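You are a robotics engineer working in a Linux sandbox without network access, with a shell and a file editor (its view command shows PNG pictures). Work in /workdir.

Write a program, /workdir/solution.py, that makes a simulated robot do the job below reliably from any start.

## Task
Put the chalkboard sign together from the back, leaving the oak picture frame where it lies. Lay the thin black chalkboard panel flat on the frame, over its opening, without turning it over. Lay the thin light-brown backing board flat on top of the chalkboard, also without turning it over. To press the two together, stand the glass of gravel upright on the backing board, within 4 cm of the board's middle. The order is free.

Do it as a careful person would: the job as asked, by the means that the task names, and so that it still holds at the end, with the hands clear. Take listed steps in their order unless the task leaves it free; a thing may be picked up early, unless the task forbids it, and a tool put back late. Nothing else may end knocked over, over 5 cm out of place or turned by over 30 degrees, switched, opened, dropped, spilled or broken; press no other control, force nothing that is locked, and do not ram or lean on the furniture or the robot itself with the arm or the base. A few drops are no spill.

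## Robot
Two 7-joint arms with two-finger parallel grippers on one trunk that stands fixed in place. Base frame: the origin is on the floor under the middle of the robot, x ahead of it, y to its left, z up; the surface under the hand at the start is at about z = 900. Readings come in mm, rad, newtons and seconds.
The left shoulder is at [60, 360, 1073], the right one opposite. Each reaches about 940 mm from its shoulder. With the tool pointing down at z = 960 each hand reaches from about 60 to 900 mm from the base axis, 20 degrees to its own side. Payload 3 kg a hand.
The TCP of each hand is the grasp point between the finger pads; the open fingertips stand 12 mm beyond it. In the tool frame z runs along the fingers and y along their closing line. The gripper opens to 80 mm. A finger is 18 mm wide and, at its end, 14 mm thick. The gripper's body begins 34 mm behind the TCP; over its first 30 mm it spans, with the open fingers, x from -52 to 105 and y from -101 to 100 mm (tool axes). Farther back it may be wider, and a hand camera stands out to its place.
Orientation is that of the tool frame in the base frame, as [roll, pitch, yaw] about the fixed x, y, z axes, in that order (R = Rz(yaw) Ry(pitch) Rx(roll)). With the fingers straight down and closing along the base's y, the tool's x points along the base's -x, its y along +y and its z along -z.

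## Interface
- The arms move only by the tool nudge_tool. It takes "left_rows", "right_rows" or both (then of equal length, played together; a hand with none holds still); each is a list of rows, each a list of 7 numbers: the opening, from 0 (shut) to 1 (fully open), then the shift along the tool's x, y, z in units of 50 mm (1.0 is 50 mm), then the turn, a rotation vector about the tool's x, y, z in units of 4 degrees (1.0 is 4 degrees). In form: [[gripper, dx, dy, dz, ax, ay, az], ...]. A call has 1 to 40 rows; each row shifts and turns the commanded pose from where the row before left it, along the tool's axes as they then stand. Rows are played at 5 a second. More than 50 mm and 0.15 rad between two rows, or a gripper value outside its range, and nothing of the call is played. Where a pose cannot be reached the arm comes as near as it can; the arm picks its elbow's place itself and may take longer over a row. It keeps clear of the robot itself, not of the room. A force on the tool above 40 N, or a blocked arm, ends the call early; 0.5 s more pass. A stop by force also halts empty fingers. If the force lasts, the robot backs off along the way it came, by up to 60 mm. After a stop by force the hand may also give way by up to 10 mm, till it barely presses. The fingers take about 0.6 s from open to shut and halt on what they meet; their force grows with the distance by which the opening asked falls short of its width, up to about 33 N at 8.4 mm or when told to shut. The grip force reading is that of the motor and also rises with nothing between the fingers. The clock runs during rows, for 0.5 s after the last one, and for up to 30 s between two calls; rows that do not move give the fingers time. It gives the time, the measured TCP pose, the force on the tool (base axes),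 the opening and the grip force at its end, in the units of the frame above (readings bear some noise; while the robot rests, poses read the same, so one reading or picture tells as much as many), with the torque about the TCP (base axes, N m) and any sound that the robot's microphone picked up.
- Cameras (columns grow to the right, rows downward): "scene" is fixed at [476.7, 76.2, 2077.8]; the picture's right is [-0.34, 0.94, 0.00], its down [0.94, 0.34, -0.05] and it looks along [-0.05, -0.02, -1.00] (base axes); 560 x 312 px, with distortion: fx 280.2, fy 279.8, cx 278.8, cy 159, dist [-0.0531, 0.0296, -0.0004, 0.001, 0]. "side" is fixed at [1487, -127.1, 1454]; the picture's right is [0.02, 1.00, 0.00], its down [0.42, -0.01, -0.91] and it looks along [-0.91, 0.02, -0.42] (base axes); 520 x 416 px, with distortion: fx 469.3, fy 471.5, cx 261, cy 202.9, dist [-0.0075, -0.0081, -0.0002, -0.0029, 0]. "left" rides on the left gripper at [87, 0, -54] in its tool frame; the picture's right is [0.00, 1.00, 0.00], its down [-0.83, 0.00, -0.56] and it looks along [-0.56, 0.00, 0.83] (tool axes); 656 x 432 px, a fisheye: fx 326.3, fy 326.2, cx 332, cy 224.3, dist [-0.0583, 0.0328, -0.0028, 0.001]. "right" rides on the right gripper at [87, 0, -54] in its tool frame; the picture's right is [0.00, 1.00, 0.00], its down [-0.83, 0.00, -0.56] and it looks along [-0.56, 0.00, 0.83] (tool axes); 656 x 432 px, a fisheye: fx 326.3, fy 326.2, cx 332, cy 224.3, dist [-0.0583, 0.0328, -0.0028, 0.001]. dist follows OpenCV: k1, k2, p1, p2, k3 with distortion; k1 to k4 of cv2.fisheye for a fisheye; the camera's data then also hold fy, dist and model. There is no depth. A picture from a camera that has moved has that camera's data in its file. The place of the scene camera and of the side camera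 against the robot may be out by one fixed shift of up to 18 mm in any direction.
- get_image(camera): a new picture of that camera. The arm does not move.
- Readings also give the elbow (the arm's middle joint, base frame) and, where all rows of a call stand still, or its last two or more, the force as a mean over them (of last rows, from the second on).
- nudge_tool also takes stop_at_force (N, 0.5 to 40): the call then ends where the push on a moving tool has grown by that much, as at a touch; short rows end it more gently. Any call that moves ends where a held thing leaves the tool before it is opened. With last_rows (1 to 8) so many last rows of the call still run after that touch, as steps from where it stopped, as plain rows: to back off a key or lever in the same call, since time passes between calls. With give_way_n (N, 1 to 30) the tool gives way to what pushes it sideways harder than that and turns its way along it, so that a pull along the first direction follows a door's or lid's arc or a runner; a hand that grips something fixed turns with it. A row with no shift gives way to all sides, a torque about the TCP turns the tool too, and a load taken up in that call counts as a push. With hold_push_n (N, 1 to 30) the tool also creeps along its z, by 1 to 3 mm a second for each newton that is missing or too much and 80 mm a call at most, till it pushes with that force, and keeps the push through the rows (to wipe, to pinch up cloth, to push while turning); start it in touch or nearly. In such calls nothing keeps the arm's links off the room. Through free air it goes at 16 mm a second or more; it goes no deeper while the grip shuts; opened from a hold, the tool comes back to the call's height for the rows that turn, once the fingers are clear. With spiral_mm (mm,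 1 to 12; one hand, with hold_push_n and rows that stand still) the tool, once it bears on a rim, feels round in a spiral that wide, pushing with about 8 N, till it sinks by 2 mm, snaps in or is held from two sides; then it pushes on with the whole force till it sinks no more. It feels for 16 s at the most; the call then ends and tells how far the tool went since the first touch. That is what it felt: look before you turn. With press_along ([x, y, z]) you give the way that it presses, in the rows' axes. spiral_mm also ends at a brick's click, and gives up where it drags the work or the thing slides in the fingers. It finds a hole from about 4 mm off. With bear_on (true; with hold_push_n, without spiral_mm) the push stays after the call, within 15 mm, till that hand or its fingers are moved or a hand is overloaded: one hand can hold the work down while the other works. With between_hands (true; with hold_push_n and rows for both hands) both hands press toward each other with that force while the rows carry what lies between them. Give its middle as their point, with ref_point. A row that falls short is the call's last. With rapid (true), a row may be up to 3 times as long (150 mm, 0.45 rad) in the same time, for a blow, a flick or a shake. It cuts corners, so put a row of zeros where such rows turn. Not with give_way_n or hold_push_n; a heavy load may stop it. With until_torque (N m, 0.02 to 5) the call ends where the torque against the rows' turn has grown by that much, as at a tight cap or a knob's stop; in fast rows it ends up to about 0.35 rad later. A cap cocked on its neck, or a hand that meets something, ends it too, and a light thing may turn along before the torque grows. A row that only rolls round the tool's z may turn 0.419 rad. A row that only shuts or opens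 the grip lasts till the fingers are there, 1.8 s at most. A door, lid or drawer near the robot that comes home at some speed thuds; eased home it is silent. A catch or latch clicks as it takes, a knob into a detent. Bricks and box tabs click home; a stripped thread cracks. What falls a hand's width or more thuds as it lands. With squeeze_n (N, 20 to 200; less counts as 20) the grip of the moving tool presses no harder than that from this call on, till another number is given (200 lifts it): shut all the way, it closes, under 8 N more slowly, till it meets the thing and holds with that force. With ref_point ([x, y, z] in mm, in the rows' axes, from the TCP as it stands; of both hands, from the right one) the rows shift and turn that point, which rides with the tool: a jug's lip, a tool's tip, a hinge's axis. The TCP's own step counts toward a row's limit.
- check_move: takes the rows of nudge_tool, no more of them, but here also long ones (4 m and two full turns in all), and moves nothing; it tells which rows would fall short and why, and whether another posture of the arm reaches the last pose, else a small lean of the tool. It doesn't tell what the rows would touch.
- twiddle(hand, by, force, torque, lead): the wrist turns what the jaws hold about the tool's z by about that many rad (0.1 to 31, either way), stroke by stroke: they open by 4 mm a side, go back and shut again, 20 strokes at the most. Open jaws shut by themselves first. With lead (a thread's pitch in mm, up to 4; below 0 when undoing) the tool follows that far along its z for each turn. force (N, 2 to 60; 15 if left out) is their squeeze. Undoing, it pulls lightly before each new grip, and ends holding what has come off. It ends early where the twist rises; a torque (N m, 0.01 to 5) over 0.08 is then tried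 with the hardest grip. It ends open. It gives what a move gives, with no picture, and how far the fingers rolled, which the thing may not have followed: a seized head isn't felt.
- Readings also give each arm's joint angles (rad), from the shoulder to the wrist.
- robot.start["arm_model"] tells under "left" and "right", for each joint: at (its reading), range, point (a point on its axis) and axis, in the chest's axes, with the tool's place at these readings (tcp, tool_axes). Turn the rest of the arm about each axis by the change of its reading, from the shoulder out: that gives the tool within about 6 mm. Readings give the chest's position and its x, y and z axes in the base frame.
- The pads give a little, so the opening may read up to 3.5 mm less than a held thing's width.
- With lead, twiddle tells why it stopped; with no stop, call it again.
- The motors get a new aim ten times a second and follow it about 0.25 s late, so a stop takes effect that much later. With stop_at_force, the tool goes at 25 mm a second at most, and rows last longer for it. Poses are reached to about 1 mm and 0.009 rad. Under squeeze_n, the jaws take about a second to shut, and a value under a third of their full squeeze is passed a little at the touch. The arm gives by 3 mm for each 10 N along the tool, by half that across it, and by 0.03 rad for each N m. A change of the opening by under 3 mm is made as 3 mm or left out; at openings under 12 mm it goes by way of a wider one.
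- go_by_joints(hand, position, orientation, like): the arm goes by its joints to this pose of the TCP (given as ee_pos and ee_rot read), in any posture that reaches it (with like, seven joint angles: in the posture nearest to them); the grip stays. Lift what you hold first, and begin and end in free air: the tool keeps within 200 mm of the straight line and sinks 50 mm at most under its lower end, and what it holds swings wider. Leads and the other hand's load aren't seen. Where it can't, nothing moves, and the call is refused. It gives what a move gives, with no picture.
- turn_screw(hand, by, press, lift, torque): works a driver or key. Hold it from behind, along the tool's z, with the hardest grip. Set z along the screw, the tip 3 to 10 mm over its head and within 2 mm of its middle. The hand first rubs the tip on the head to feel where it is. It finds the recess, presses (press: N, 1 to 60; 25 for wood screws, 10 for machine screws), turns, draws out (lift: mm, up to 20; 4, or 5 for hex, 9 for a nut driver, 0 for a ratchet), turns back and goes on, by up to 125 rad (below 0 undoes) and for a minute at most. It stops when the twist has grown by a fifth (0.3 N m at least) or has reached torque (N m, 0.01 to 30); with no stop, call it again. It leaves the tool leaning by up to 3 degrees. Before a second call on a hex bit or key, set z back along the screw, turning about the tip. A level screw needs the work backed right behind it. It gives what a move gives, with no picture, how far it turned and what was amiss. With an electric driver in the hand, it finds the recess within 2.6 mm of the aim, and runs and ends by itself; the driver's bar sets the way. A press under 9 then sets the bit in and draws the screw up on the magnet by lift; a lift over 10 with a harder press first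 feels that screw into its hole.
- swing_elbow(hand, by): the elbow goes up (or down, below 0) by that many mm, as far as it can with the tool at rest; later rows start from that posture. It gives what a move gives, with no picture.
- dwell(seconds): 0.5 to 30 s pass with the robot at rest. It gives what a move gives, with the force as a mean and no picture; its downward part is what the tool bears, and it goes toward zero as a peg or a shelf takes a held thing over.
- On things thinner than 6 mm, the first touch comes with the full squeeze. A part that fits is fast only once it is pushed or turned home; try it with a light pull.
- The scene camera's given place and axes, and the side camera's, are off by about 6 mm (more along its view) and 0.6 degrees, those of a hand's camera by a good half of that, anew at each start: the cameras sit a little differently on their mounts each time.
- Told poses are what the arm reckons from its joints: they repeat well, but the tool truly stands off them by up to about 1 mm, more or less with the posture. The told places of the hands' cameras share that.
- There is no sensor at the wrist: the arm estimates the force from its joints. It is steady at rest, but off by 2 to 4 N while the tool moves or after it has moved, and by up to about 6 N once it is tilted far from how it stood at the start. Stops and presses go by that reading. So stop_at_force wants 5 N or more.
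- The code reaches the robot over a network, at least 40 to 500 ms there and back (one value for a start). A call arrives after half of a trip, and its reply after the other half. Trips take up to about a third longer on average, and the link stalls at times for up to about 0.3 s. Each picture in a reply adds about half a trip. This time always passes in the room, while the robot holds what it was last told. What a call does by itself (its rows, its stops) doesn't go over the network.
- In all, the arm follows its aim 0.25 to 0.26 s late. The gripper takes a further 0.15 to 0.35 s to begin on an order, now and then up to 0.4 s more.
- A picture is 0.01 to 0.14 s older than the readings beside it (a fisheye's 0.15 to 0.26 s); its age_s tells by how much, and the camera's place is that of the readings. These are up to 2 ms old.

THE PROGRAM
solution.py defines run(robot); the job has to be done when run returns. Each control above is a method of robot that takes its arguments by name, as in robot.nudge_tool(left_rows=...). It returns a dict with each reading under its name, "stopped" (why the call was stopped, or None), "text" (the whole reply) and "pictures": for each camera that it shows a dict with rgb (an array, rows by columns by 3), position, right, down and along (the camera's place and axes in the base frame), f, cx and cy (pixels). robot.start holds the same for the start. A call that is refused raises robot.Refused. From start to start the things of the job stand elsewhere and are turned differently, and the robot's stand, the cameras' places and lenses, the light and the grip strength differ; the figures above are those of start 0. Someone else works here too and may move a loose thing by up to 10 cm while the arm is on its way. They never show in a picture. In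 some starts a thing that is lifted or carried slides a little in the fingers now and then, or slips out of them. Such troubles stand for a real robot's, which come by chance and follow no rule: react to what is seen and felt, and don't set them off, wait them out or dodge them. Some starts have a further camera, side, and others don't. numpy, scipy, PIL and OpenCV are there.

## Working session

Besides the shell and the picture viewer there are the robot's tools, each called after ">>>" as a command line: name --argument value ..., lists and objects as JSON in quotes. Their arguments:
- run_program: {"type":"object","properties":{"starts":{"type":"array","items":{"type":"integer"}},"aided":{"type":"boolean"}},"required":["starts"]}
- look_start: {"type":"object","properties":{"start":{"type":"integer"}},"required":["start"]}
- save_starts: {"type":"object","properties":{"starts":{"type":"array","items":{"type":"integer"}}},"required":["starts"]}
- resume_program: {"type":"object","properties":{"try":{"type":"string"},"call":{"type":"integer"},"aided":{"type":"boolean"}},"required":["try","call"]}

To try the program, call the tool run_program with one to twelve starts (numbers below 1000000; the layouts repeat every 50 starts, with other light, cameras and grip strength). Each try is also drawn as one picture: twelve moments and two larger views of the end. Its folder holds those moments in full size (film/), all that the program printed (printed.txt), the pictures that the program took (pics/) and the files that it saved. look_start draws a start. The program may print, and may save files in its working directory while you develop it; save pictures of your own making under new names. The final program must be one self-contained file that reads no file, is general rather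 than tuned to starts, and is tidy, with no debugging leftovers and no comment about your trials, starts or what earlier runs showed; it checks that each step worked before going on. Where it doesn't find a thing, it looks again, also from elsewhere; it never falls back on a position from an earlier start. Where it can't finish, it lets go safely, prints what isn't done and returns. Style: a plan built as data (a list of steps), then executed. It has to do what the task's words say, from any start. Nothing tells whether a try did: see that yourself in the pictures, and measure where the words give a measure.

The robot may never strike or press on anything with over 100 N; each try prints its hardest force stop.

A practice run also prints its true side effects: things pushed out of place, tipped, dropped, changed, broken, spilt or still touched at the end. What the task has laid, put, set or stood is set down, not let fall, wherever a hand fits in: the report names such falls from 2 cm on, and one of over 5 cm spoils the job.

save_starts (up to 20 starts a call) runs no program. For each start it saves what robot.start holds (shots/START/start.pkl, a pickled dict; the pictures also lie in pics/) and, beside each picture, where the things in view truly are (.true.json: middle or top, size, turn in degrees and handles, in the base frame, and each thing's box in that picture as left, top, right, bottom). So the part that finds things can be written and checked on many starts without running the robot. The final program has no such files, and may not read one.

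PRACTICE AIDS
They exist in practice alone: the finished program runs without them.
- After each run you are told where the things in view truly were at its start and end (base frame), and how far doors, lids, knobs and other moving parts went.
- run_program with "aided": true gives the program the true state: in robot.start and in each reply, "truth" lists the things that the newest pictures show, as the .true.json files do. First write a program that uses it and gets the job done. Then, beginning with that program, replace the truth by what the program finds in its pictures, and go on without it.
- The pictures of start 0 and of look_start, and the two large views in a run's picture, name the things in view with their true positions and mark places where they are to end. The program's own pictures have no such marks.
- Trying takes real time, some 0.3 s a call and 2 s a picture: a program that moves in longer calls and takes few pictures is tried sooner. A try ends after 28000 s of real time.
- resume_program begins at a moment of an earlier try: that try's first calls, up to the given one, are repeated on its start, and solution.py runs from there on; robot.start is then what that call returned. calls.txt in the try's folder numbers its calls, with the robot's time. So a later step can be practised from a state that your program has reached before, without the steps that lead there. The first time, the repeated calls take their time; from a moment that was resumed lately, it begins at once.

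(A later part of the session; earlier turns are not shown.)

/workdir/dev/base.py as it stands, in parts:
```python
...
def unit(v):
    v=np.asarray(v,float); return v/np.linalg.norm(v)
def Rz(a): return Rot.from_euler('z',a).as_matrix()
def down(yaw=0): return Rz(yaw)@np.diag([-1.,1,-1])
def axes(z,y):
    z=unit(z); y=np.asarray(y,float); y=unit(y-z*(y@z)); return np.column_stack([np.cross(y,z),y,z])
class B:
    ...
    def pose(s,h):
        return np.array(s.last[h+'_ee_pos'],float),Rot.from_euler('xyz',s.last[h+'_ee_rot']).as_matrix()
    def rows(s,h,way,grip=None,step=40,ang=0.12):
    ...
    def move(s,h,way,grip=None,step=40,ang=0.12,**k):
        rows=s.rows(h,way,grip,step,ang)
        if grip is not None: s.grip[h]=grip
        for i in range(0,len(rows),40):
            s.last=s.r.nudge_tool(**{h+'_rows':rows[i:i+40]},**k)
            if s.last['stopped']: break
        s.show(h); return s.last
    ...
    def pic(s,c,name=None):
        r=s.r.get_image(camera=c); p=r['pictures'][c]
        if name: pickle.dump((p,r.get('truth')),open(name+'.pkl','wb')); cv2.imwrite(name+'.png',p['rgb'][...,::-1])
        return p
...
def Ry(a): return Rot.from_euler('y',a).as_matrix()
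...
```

>>> resume_program --try "005_start4" --call 28 --aided true

```text
start 4: the program ran to its end; ended at 65 s after 24 calls; force stops 0; side effects: none; picture: runs/006_start4/film.png
truly, at the start (base frame, mm): chalkboard panel middle [370.0, 410.0, 901.0], turned 0.0 degrees; oak picture frame middle [410.0, 2.0, 921.0], turned 0.0 degrees; backing board middle [370.0, -400.0, 901.0], turned -180.0 degrees; glass of gravel middle [721.0, 81.0, 950.0], turned 149.0 degrees; glue gun trigger middle [671.0, 298.0, 1038.0], slid to -0.0 (shut 0.0, open 14.0); cordless glue gun middle [693.0, 293.0, 1025.0], turned -14.0 degrees; glue gun switch middle [654.0, 329.0, 1088.0], slid to 11.0 (shut 0.0, open 11.0); cotton rag middle [567.0, -472.0, 907.0], its own corners [[523.0, -385.0, 907.0], [532.0, -588.0, 909.0], [644.0, -560.0, 901.0], [593.0, -358.0, 901.0]], 44% lying open; battery pack middle [646.0, 304.0, 923.0], turned -14.0 degrees; lettering sheet middle [755.0, -462.0, 900.0], its own corners [[619.0, -349.0, 900.0], [612.0, -565.0, 900.0], [891.0, -574.0, 900.0], [898.0, -359.0, 900.0]], 100% lying open; staple gun lever middle [882.0, -346.0, 911.0], turned to -0.0 degrees (shut 0.0, open 25.0); chalk marker middle [589.0, -670.0, 908.0], turned 2.0 degrees; masking tape middle [500.0, -695.0, 912.0], turned -70.0 degrees; pencil middle [615.0, -685.0, 904.0], turned 86.0 degrees; silk dahlia middle [694.0, -690.0, 921.0], turned -70.0 degrees; marker cap middle [593.0, -723.0, 909.0], turned 2.0 degrees
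truly, at the end (base frame, mm): chalkboard panel middle [407.0, 1.0, 941.0], turned 0.0 degrees; oak picture frame middle [410.0, 2.0, 921.0], turned 0.0 degrees; backing board middle [370.0, -400.0, 901.0], turned -180.0 degrees; glass of gravel middle [721.0, 81.0, 950.0], turned 149.0 degrees; cotton rag middle [567.0, -472.0, 907.0], its own corners [[523.0, -385.0, 907.0], [532.0, -588.0, 909.0], [644.0, -560.0, 901.0], [593.0, -358.0, 901.0]], 44% lying open; lettering sheet middle [755.0, -462.0, 900.0], its own corners [[619.0, -349.0, 900.0], [612.0, -565.0, 900.0], [891.0, -574.0, 900.0], [898.0, -359.0, 900.0]], 100% lying open; cordless glue gun middle [693.0, 293.0, 1025.0], turned -14.0 degrees; staple gun lever middle [882.0, -346.0, 911.0], turned to -0.0 degrees (shut 0.0, open 25.0); glue gun trigger middle [671.0, 298.0, 1038.0], slid to -0.0 (shut 0.0, open 14.0); glue gun switch middle [654.0, 329.0, 1088.0], slid to 11.0 (shut 0.0, open 11.0); chalk marker middle [589.0, -670.0, 908.0], turned 2.0 degrees; masking tape middle [500.0, -695.0, 912.0], turned -70.0 degrees; pencil middle [615.0, -685.0, 904.0], turned 86.0 degrees; silk dahlia middle [694.0, -690.0, 921.0], turned -70.0 degrees; battery pack middle [646.0, 304.0, 923.0], turned -14.0 degrees; marker cap middle [593.0, -723.0, 909.0], turned 2.0 degrees
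truly, parts that move: glue gun trigger slides from 0 (shut) to 14 (open) mm: -0 at the start, -0 to -0 on the way, -0 at the end; glue gun switch slides from 0 (shut) to 11 (open) mm: 11 at the start, 11 to 11 on the way, 11 at the end; staple gun lever turns from 0 (shut) to 25 (open) degrees: -0 at the start, -0 to -0 on the way, -0 at the end
left t 45.9 p [410.8, 147.8, 1042.2] r [-1.836, -0.002, -3.138] F [-2.6, -0.2, -1.0] T [0.32, -0.21, 0.13] w 2.4 27.9 q [0.841, -0.419, -0.705, 2.759, 1.347, 1.051, -0.803] stop None
TRUTH [411.0, -3.0, 1000.0] 0.0 16 [954.0, 1046.0]
left t 47.8 p [409.4, 148.6, 1021.5] r [-1.822, -0.009, 3.136] F [-3.0, 2.2, 3.0] T [0.24, -0.15, 0.14] w 2.4 28.3 q [0.862, -0.34, -0.745, 2.756, 1.382, 1.107, -0.874] stop None
TRUTH [408.0, -4.0, 983.0] 0.0 14 [940.0, 1026.0]
left t 51.2 p [408.6, 147.3, 1020.6] r [-1.833, -0.003, 3.136] F [-1.7, -0.3, 0.3] T [0.26, -0.15, -0.07] w 80.1 0.0 q [0.862, -0.344, -0.737, 2.759, 1.382, 1.093, -0.876] stop None
TRUTH [408.0, 1.0, 963.0] 0.0 8 [937.0, 989.0]
left t 54.0 p [411.3, 143.6, 1009.7] r [-2.093, 0.0, -3.136] F [-1.2, -0.3, 1.0] T [0.07, -0.19, 0.05] w 80.1 0.0 q [0.829, -0.391, -0.574, 2.759, 1.243, 0.845, -0.681] stop None
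TRUTH [409.0, 3.0, 960.0] 0.0 7 [937.0, 983.0]
left t 56.5 p [409.2, 139.3, 991.9] r [-2.403, 0.0, 3.138] F [-1.4, 1.0, 0.9] T [0.31, -0.12, -0.02] w 80.1 0.0 q [0.778, -0.374, -0.384, 2.758, 0.976, 0.66, -0.38] stop None
TRUTH [408.0, 1.0, 953.0] 0.0 4 [937.0, 968.0]
left t 58.5 p [410.0, 147.1, 988.5] r [-2.41, 0.005, 3.138] F [-0.4, -1.4, 0.8] T [0.21, -0.21, -0.05] w 80.1 0.0 q [0.768, -0.375, -0.391, 2.766, 0.965, 0.661, -0.393] stop None
TRUTH [407.0, 1.0, 941.0] 0.0 1 [937.0, 944.0]
left t 60.0 p [410.0, 153.4, 986.0] r [-2.416, -0.001, 3.138] F [-1.1, -1.7, 1.5] T [0.33, -0.29, -0.06] w 80.1 0.1 q [0.754, -0.375, -0.398, 2.77, 0.946, 0.672, -0.391] stop None
TRUTH [407.0, 1.0, 941.0] 0.0 1 [937.0, 944.0]
left t 61.9 p [409.3, 167.7, 990.4] r [-2.403, 0.0, -3.136] F [-1.1, -1.8, 0.3] T [0.17, -0.29, -0.07] w 80.1 0.1 q [0.721, -0.41, -0.414, 2.786, 0.916, 0.693, -0.391] stop None
TRUTH [407.0, 1.0, 941.0] 0.0 1 [937.0, 944.0]
left t 64.4 p [481.2, -0.9, 1199.5] r [3.136, 0.002, -3.14] F [0.0, 0.0, 0.2] T [-0.04, 0.03, 0.04] w 80.1 0.1 q [0.599, -0.026, 0.11, 1.768, -0.002, 1.401, 0.71] stop None
TRUTH [407.0, 1.0, 941.0] 0.0 1 [937.0, 944.0]
```

```bash
cd /workdir; cat > dev/e5.py <<'E'
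def run(robot):
    b=B(robot); h='left'
    def T(): 
        r=robot.get_image(camera='left')
        for t in r['truth']:
            if t['name'] in('chalkboard panel','oak picture frame'): print('TRUTH',t['name'],t['centre'],t['yaw'],t['tilt'],t['foot_top_z'])
    R=down()
    for d in ([4,0,0],[5,0,0],[-10,0,0],[0,8,0],[0,-12,0]):
        b.move(h,[([410,0,965],R)])
        b.move(h,[([410,0,940],R)],step=3,stop_at_force=5)
        p,_=b.pose(h); p[2]-=2
        b.move(h,[(p,R),(p+d,R)],step=1.5)
        b.move(h,[(p+d+[0,0,25],R),([430,0,1150],Ry(0.4)@R)]); T()
E
cat dev/base.py dev/e5.py > solution.py
python3 - <<'E'
import pickle,numpy as np
from scipy.spatial.transform import Rotation as Rot
np.set_printoptions(precision=3,suppress=True,linewidth=160)
for i in range(0,30,3):
    s=pickle.load(open(f'shots/{i}/start.pkl','rb'))
    for h in('left','right'):
        p=s['pictures'][h]; R=Rot.from_euler('xyz',s[h+'_ee_rot']).as_matrix()
        print(i,h,R.T@(p['position']-s[h+'_ee_pos']),R.T@p['along'],p['f'],p['cx'],p['cy'],p['dist'],p['rgb'].shape,p['model'])
E
```

```text
0 left [ 85.81   -0.049 -55.129] [-0.562 -0.001  0.827] 326.3 332.0 224.3 [-0.058  0.033 -0.003  0.001] (432, 656, 3) fisheye
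0 right [ 87.6    -0.514 -53.1  ] [-0.561 -0.     0.828] 326.3 332.0 224.3 [-0.058  0.033 -0.003  0.001] (432, 656, 3) fisheye
3 left [ 87.2    -0.268 -54.8  ] [-0.562 -0.001  0.827] 326.3 332.0 224.3 [-0.058  0.033 -0.003  0.001] (432, 656, 3) fisheye
3 right [ 85.587   0.446 -53.145] [-0.561 -0.002  0.828] 326.3 332.0 224.3 [-0.058  0.033 -0.003  0.001] (432, 656, 3) fisheye
6 left [ 87.191   0.928 -55.175] [-0.563 -0.001  0.827] 326.3 332.0 224.3 [-0.058  0.033 -0.003  0.001] (432, 656, 3) fisheye
6 right [ 86.347  -1.043 -53.387] [-0.562 -0.002  0.827] 326.3 332.0 224.3 [-0.058  0.033 -0.003  0.001] (432, 656, 3) fisheye
9 left [ 86.101   0.63  -54.9  ] [-0.563 -0.001  0.826] 326.3 332.0 224.3 [-0.058  0.033 -0.003  0.001] (432, 656, 3) fisheye
9 right [ 87.201  -0.88  -52.999] [-0.563 -0.001  0.826] 326.3 332.0 224.3 [-0.058  0.033 -0.003  0.001] (432, 656, 3) fisheye
12 left [ 86.3     1.158 -55.   ] [-0.563 -0.     0.827] 326.3 332.0 224.3 [-0.058  0.033 -0.003  0.001] (432, 656, 3) fisheye
12 right [ 86.794  -0.546 -53.273] [-0.562  0.001  0.827] 326.3 332.0 224.3 [-0.058  0.033 -0.003  0.001] (432, 656, 3) fisheye
15 left [ 85.8     0.427 -54.9  ] [-0.562  0.001  0.827] 326.3 332.0 224.3 [-0.058  0.033 -0.003  0.001] (432, 656, 3) fisheye
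15 right [ 87.7    -0.683 -53.   ] [-0.562  0.001  0.827] 326.3 332.0 224.3 [-0.058  0.033 -0.003  0.001] (432, 656, 3) fisheye
18 left [ 86.091  -1.298 -55.072] [-0.563  0.001  0.826] 326.3 332.0 224.3 [-0.058  0.033 -0.003  0.001] (432, 656, 3) fisheye
18 right [ 87.3     0.433 -53.199] [-0.563  0.     0.826] 326.3 332.0 224.3 [-0.058  0.033 -0.003  0.001] (432, 656, 3) fisheye
21 left [ 86.     -0.018 -54.8  ] [-0.563 -0.002  0.827] 326.3 332.0 224.3 [-0.058  0.033 -0.003  0.001] (432, 656, 3) fisheye
21 right [ 87.4    0.08 -53.4 ] [-0.562 -0.001  0.827] 326.3 332.0 224.3 [-0.058  0.033 -0.003  0.001] (432, 656, 3) fisheye
24 left [ 87.3    -0.374 -54.6  ] [-0.562  0.     0.827] 326.3 332.0 224.3 [-0.058  0.033 -0.003  0.001] (432, 656, 3) fisheye
24 right [ 86.1     0.429 -53.3  ] [-0.561 -0.     0.828] 326.3 332.0 224.3 [-0.058  0.033 -0.003  0.001] (432, 656, 3) fisheye
27 left [ 86.201   1.016 -55.101] [-0.563 -0.001  0.827] 326.3 332.0 224.3 [-0.058  0.033 -0.003  0.001] (432, 656, 3) fisheye
27 right [ 87.401  -0.676 -53.101] [-0.563 -0.002  0.826] 326.3 332.0 224.3 [-0.058  0.033 -0.003  0.001] (432, 656, 3) fisheye
```

>>> resume_program --try "006_start4" --call 52 --aided true

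```text
start 4: the program ran to its end; ended at 105 s after 25 calls; force stops 0; side effects: none; picture: runs/007_start4/film.png
truly, at the start (base frame, mm): chalkboard panel middle [370.0, 410.0, 901.0], turned 0.0 degrees; oak picture frame middle [410.0, 2.0, 921.0], turned 0.0 degrees; backing board middle [370.0, -400.0, 901.0], turned -180.0 degrees; glass of gravel middle [721.0, 81.0, 950.0], turned 149.0 degrees; glue gun trigger middle [671.0, 298.0, 1038.0], slid to -0.0 (shut 0.0, open 14.0); cordless glue gun middle [693.0, 293.0, 1025.0], turned -14.0 degrees; glue gun switch middle [654.0, 329.0, 1088.0], slid to 11.0 (shut 0.0, open 11.0); cotton rag middle [567.0, -472.0, 907.0], its own corners [[523.0, -385.0, 907.0], [532.0, -588.0, 909.0], [644.0, -560.0, 901.0], [593.0, -358.0, 901.0]], 44% lying open; battery pack middle [646.0, 304.0, 923.0], turned -14.0 degrees; lettering sheet middle [755.0, -462.0, 900.0], its own corners [[619.0, -349.0, 900.0], [612.0, -565.0, 900.0], [891.0, -574.0, 900.0], [898.0, -359.0, 900.0]], 100% lying open; staple gun lever middle [882.0, -346.0, 911.0], turned to -0.0 degrees (shut 0.0, open 25.0); chalk marker middle [589.0, -670.0, 908.0], turned 2.0 degrees; masking tape middle [500.0, -695.0, 912.0], turned -70.0 degrees; pencil middle [615.0, -685.0, 904.0], turned 86.0 degrees; silk dahlia middle [694.0, -690.0, 921.0], turned -70.0 degrees; marker cap middle [593.0, -723.0, 909.0], turned 2.0 degrees
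truly, at the end (base frame, mm): chalkboard panel middle [409.0, 0.0, 938.0], turned 0.0 degrees; oak picture frame middle [410.0, 2.0, 921.0], turned 0.0 degrees; backing board middle [370.0, -400.0, 901.0], turned -180.0 degrees; glass of gravel middle [721.0, 81.0, 950.0], turned 149.0 degrees; cotton rag middle [567.0, -472.0, 907.0], its own corners [[523.0, -385.0, 907.0], [532.0, -588.0, 909.0], [644.0, -560.0, 901.0], [593.0, -358.0, 901.0]], 44% lying open; lettering sheet middle [755.0, -462.0, 900.0], its own corners [[619.0, -349.0, 900.0], [612.0, -565.0, 900.0], [891.0, -574.0, 900.0], [898.0, -359.0, 900.0]], 100% lying open; staple gun lever middle [882.0, -346.0, 911.0], turned to -0.0 degrees (shut 0.0, open 25.0); cordless glue gun middle [693.0, 293.0, 1025.0], turned -14.0 degrees; chalk marker middle [589.0, -670.0, 908.0], turned 2.0 degrees; glue gun trigger middle [671.0, 298.0, 1038.0], slid to -0.0 (shut 0.0, open 14.0); glue gun switch middle [654.0, 329.0, 1088.0], slid to 11.0 (shut 0.0, open 11.0); masking tape middle [500.0, -695.0, 912.0], turned -70.0 degrees; pencil middle [615.0, -685.0, 904.0], turned 86.0 degrees; battery pack middle [646.0, 304.0, 923.0], turned -14.0 degrees; silk dahlia middle [694.0, -690.0, 921.0], turned -70.0 degrees; marker cap middle [593.0, -723.0, 909.0], turned 2.0 degrees
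truly, parts that move: glue gun trigger slides from 0 (shut) to 14 (open) mm: -0 at the start, -0 to -0 on the way, -0 at the end; glue gun switch slides from 0 (shut) to 11 (open) mm: 11 at the start, 11 to 11 on the way, 11 at the end; staple gun lever turns from 0 (shut) to 25 (open) degrees: -0 at the start, -0 to -0 on the way, -0 at the end
 now lies on the row's line, as far along as the tool got
left t 86.4 p [400.8, -0.1, 951.7] r [3.141, 0.001, -3.138] F [3.8, 1.5, 7.0] T [0.05, 0.12, 0.12] w 79.8 0.1 q [0.581, 0.019, 0.232, 2.388, -0.009, 0.735, 0.824] stop None
left t 88.2 p [428.8, 0.6, 1148.1] r [-3.138, -0.4, 3.133] F [0.0, 0.6, -0.3] T [-0.03, -0.15, 0.05] w 80.1 0.0 q [0.508, 0.056, 0.168, 1.775, 0.237, 1.628, 0.646] stop None
TRUTH chalkboard panel [409.0, 1.0, 938.0] 0.0 0 [937.0, 939.0]
TRUTH oak picture frame [410.0, 2.0, 921.0] 0.0 0 [900.0, 942.0]
left t 90.3 p [410.6, 0.5, 964.4] r [3.138, -0.004, -3.138] F [1.2, 0.8, 1.1] T [-0.07, 0.06, -0.08] w 80.1 0.1 q [0.559, 0.014, 0.239, 2.351, -0.005, 0.782, 0.805] stop None
left t 92.4 p [409.8, -1.0, 951.6] r [3.142, -0.002, -3.14] F [0.2, 0.6, 2.0] T [-0.08, -0.14, 0.07] w 80.1 0.0 q [0.56, 0.038, 0.241, 2.361, -0.012, 0.744, 0.812] stop stopped in row 7 (left hand): the force on the tool changed by as much as was asked; the commanded pose now lies on the row's line, as far along as the tool got
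left t 94.6 p [410.2, 6.9, 951.6] r [3.142, 0.0, -3.14] F [-1.2, -2.0, 6.5] T [0.02, -0.1, 0.05] w 80.1 0.0 q [0.553, 0.023, 0.236, 2.381, -0.007, 0.738, 0.796] stop None
left t 96.5 p [429.2, 1.0, 1148.2] r [-3.14, -0.393, 3.135] F [0.2, 0.0, -1.2] T [-0.12, -0.13, 0.0] w 80.1 0.1 q [0.494, 0.051, 0.185, 1.778, 0.232, 1.623, 0.648] stop None
TRUTH chalkboard panel [409.0, 2.0, 938.0] 0.0 0 [937.0, 939.0]
TRUTH oak picture frame [410.0, 2.0, 921.0] 0.0 0 [900.0, 942.0]
left t 98.4 p [409.4, -0.7, 965.4] r [-3.142, -0.009, -3.14] F [0.3, 0.3, 1.3] T [-0.12, -0.08, 0.04] w 80.1 0.1 q [0.545, 0.014, 0.255, 2.347, 0.003, 0.787, 0.799] stop None
left t 100.5 p [410.0, -0.3, 951.8] r [3.14, 0.004, -3.14] F [0.7, 0.9, 1.2] T [-0.11, -0.1, 0.04] w 80.1 0.2 q [0.545, 0.037, 0.255, 2.363, -0.017, 0.74, 0.815] stop stopped in row 7 (left hand): the force on the tool changed by as much as was asked; the commanded pose now lies on the row's line, as far along as the tool got
left t 103.2 p [409.7, -11.3, 951.5] r [-3.141, 0.004, -3.142] F [0.0, 2.6, 4.8] T [-0.24, -0.01, -0.01] w 79.8 0.1 q [0.553, 0.059, 0.264, 2.337, -0.026, 0.745, 0.836] stop None
left t 105.1 p [430.6, -0.2, 1147.5] r [-3.138, -0.4, 3.134] F [-0.7, 0.7, -0.1] T [-0.07, -0.09, 0.02] w 80.1 0.0 q [0.471, 0.061, 0.206, 1.77, 0.236, 1.627, 0.649] stop None
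TRUTH chalkboard panel [409.0, 0.0, 938.0] 0.0 0 [937.0, 939.0]
TRUTH oak picture frame [410.0, 2.0, 921.0] 0.0 0 [900.0, 942.0]
```

```bash
cd /workdir; grep -E "TRUTH|left t" runs/007_start4/printed.txt | cut -c1-110 | head -18
cat >> dev/base.py <<'E'
CAM=np.array([87.,0,-54]); SIGHT=np.array([-np.sin(0.42),0,np.cos(0.42)])
def eye(pos,target,yaw=0):
    a=unit(np.array(target,float)-pos); y=Rz(yaw)@[0,1,0]
    R=axes(a,y)@axes(SIGHT,[0,1,0]).T
    return np.array(pos,float)-R@CAM,R
def both(b,L,Rr):
    l=b.rows('left',L,1,45,0.14); r=b.rows('right',Rr,1,45,0.14); n=max(len(l),len(r))
    l+=[[1,0,0,0,0,0,0]]*(n-len(l)); r+=[[1,0,0,0,0,0,0]]*(n-len(r))
    b.last=b.r.nudge_tool(left_rows=l,right_rows=r)
    if b.last['stopped']: print(b.last['stopped'])
E
cat > dev/e6.py <<'E'
def run(robot):
    b=B(robot); b.show=lambda h:None
    up=lambda h:(b.pose(h)[0]*[1,1,0]+[0,0,1250],None)
    both(b,[up('left'),eye([470,300,1420],[470,260,900])],[up('right'),eye([470,-300,1420],[470,-260,900])])
    b.pic('left','L1'); b.pic('right','R1')
    both(b,[eye([600,220,1380],[780,120,900])],[eye([600,-220,1380],[780,-120,900])])
    b.pic('left','L2'); b.pic('right','R2')
    fr=[t for t in robot.start['truth'] if t['name']=='oak picture frame'][0]['centre']
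    both(b,[eye([fr[0],fr[1]+40,1380],[fr[0],fr[1],900],-np.pi/2)],[eye([470,-450,1420],[470,-400,900])])
    b.pic('left','L3'); print(b.last['left_joint angles'])
    both(b,[eye([470,450,1420],[470,400,900])],[eye([470,-450,1420],[470,-400,900])])
    both(b,[eye([470,450,1420],[470,400,900])],[eye([430,20,1400],[400,430,900])])
    b.pic('right','R3'); print(b.last['right_joint angles'],b.last['right_ee_pos'])
    pickle.dump(robot.start['truth'],open('truth.pkl','wb'))
E
cat dev/base.py dev/e6.py > solution.py
```

```text
left t 67.0 p [408.4, -0.9, 965.8] r [3.141, -0.004, 3.14] F [0.7, 0.7, 1.0] T [-0.03, -0.06, -0.05] w 80.1 0.
left t 68.8 p [410.1, -0.3, 954.1] r [3.141, -0.004, 3.14] F [-0.2, -0.2, 2.0] T [-0.04, -0.02, 0.04] w 80.1 0
left t 70.5 p [413.0, -1.1, 954.2] r [3.142, 0.0, 3.141] F [-3.6, -0.2, 5.3] T [-0.07, -0.05, -0.05] w 80.1 0.
left t 72.3 p [430.1, 1.4, 1148.0] r [-3.14, -0.398, 3.14] F [-0.6, 0.9, -0.4] T [-0.09, -0.19, -0.01] w 80.1 
TRUTH chalkboard panel [409.0, 1.0, 938.0] 0.0 0 [937.0, 939.0]
TRUTH oak picture frame [410.0, 2.0, 921.0] 0.0 0 [900.0, 942.0]
left t 74.2 p [409.4, 0.0, 964.6] r [-3.139, 0.002, -3.136] F [1.3, -0.2, 0.2] T [-0.03, 0.06, 0.01] w 80.1 0.
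left t 76.2 p [410.5, -0.0, 951.6] r [-3.142, -0.002, 3.14] F [0.8, 0.7, 2.3] T [-0.08, -0.02, 0.03] w 80.1 0.
left t 78.1 p [414.9, -0.4, 951.5] r [-3.142, -0.002, 3.14] F [-3.1, 0.1, 5.7] T [-0.02, -0.15, 0.04] w 79.8 0
left t 80.0 p [430.3, 0.3, 1148.9] r [-3.138, -0.393, 3.141] F [-0.5, 0.5, -0.8] T [-0.07, -0.13, -0.02] w 80.
TRUTH chalkboard panel [411.0, 1.0, 938.0] 0.0 0 [937.0, 939.0]
TRUTH oak picture frame [410.0, 2.0, 921.0] 0.0 0 [900.0, 942.0]
left t 81.9 p [408.7, 0.5, 965.0] r [3.136, -0.005, -3.14] F [-0.3, 0.0, 1.3] T [0.0, -0.23, 0.05] w 80.1 0.1 
left t 83.9 p [409.5, -0.4, 951.7] r [3.14, 0.001, -3.14] F [0.8, -0.3, 2.2] T [-0.03, -0.08, 0.11] w 80.1 0.1
left t 86.4 p [400.8, -0.1, 951.7] r [3.141, 0.001, -3.138] F [3.8, 1.5, 7.0] T [0.05, 0.12, 0.12] w 79.8 0.1 
left t 88.2 p [428.8, 0.6, 1148.1] r [-3.138, -0.4, 3.133] F [0.0, 0.6, -0.3] T [-0.03, -0.15, 0.05] w 80.1 0.
TRUTH chalkboard panel [409.0, 1.0, 938.0] 0.0 0 [937.0, 939.0]
TRUTH oak picture frame [410.0, 2.0, 921.0] 0.0 0 [900.0, 942.0]
```

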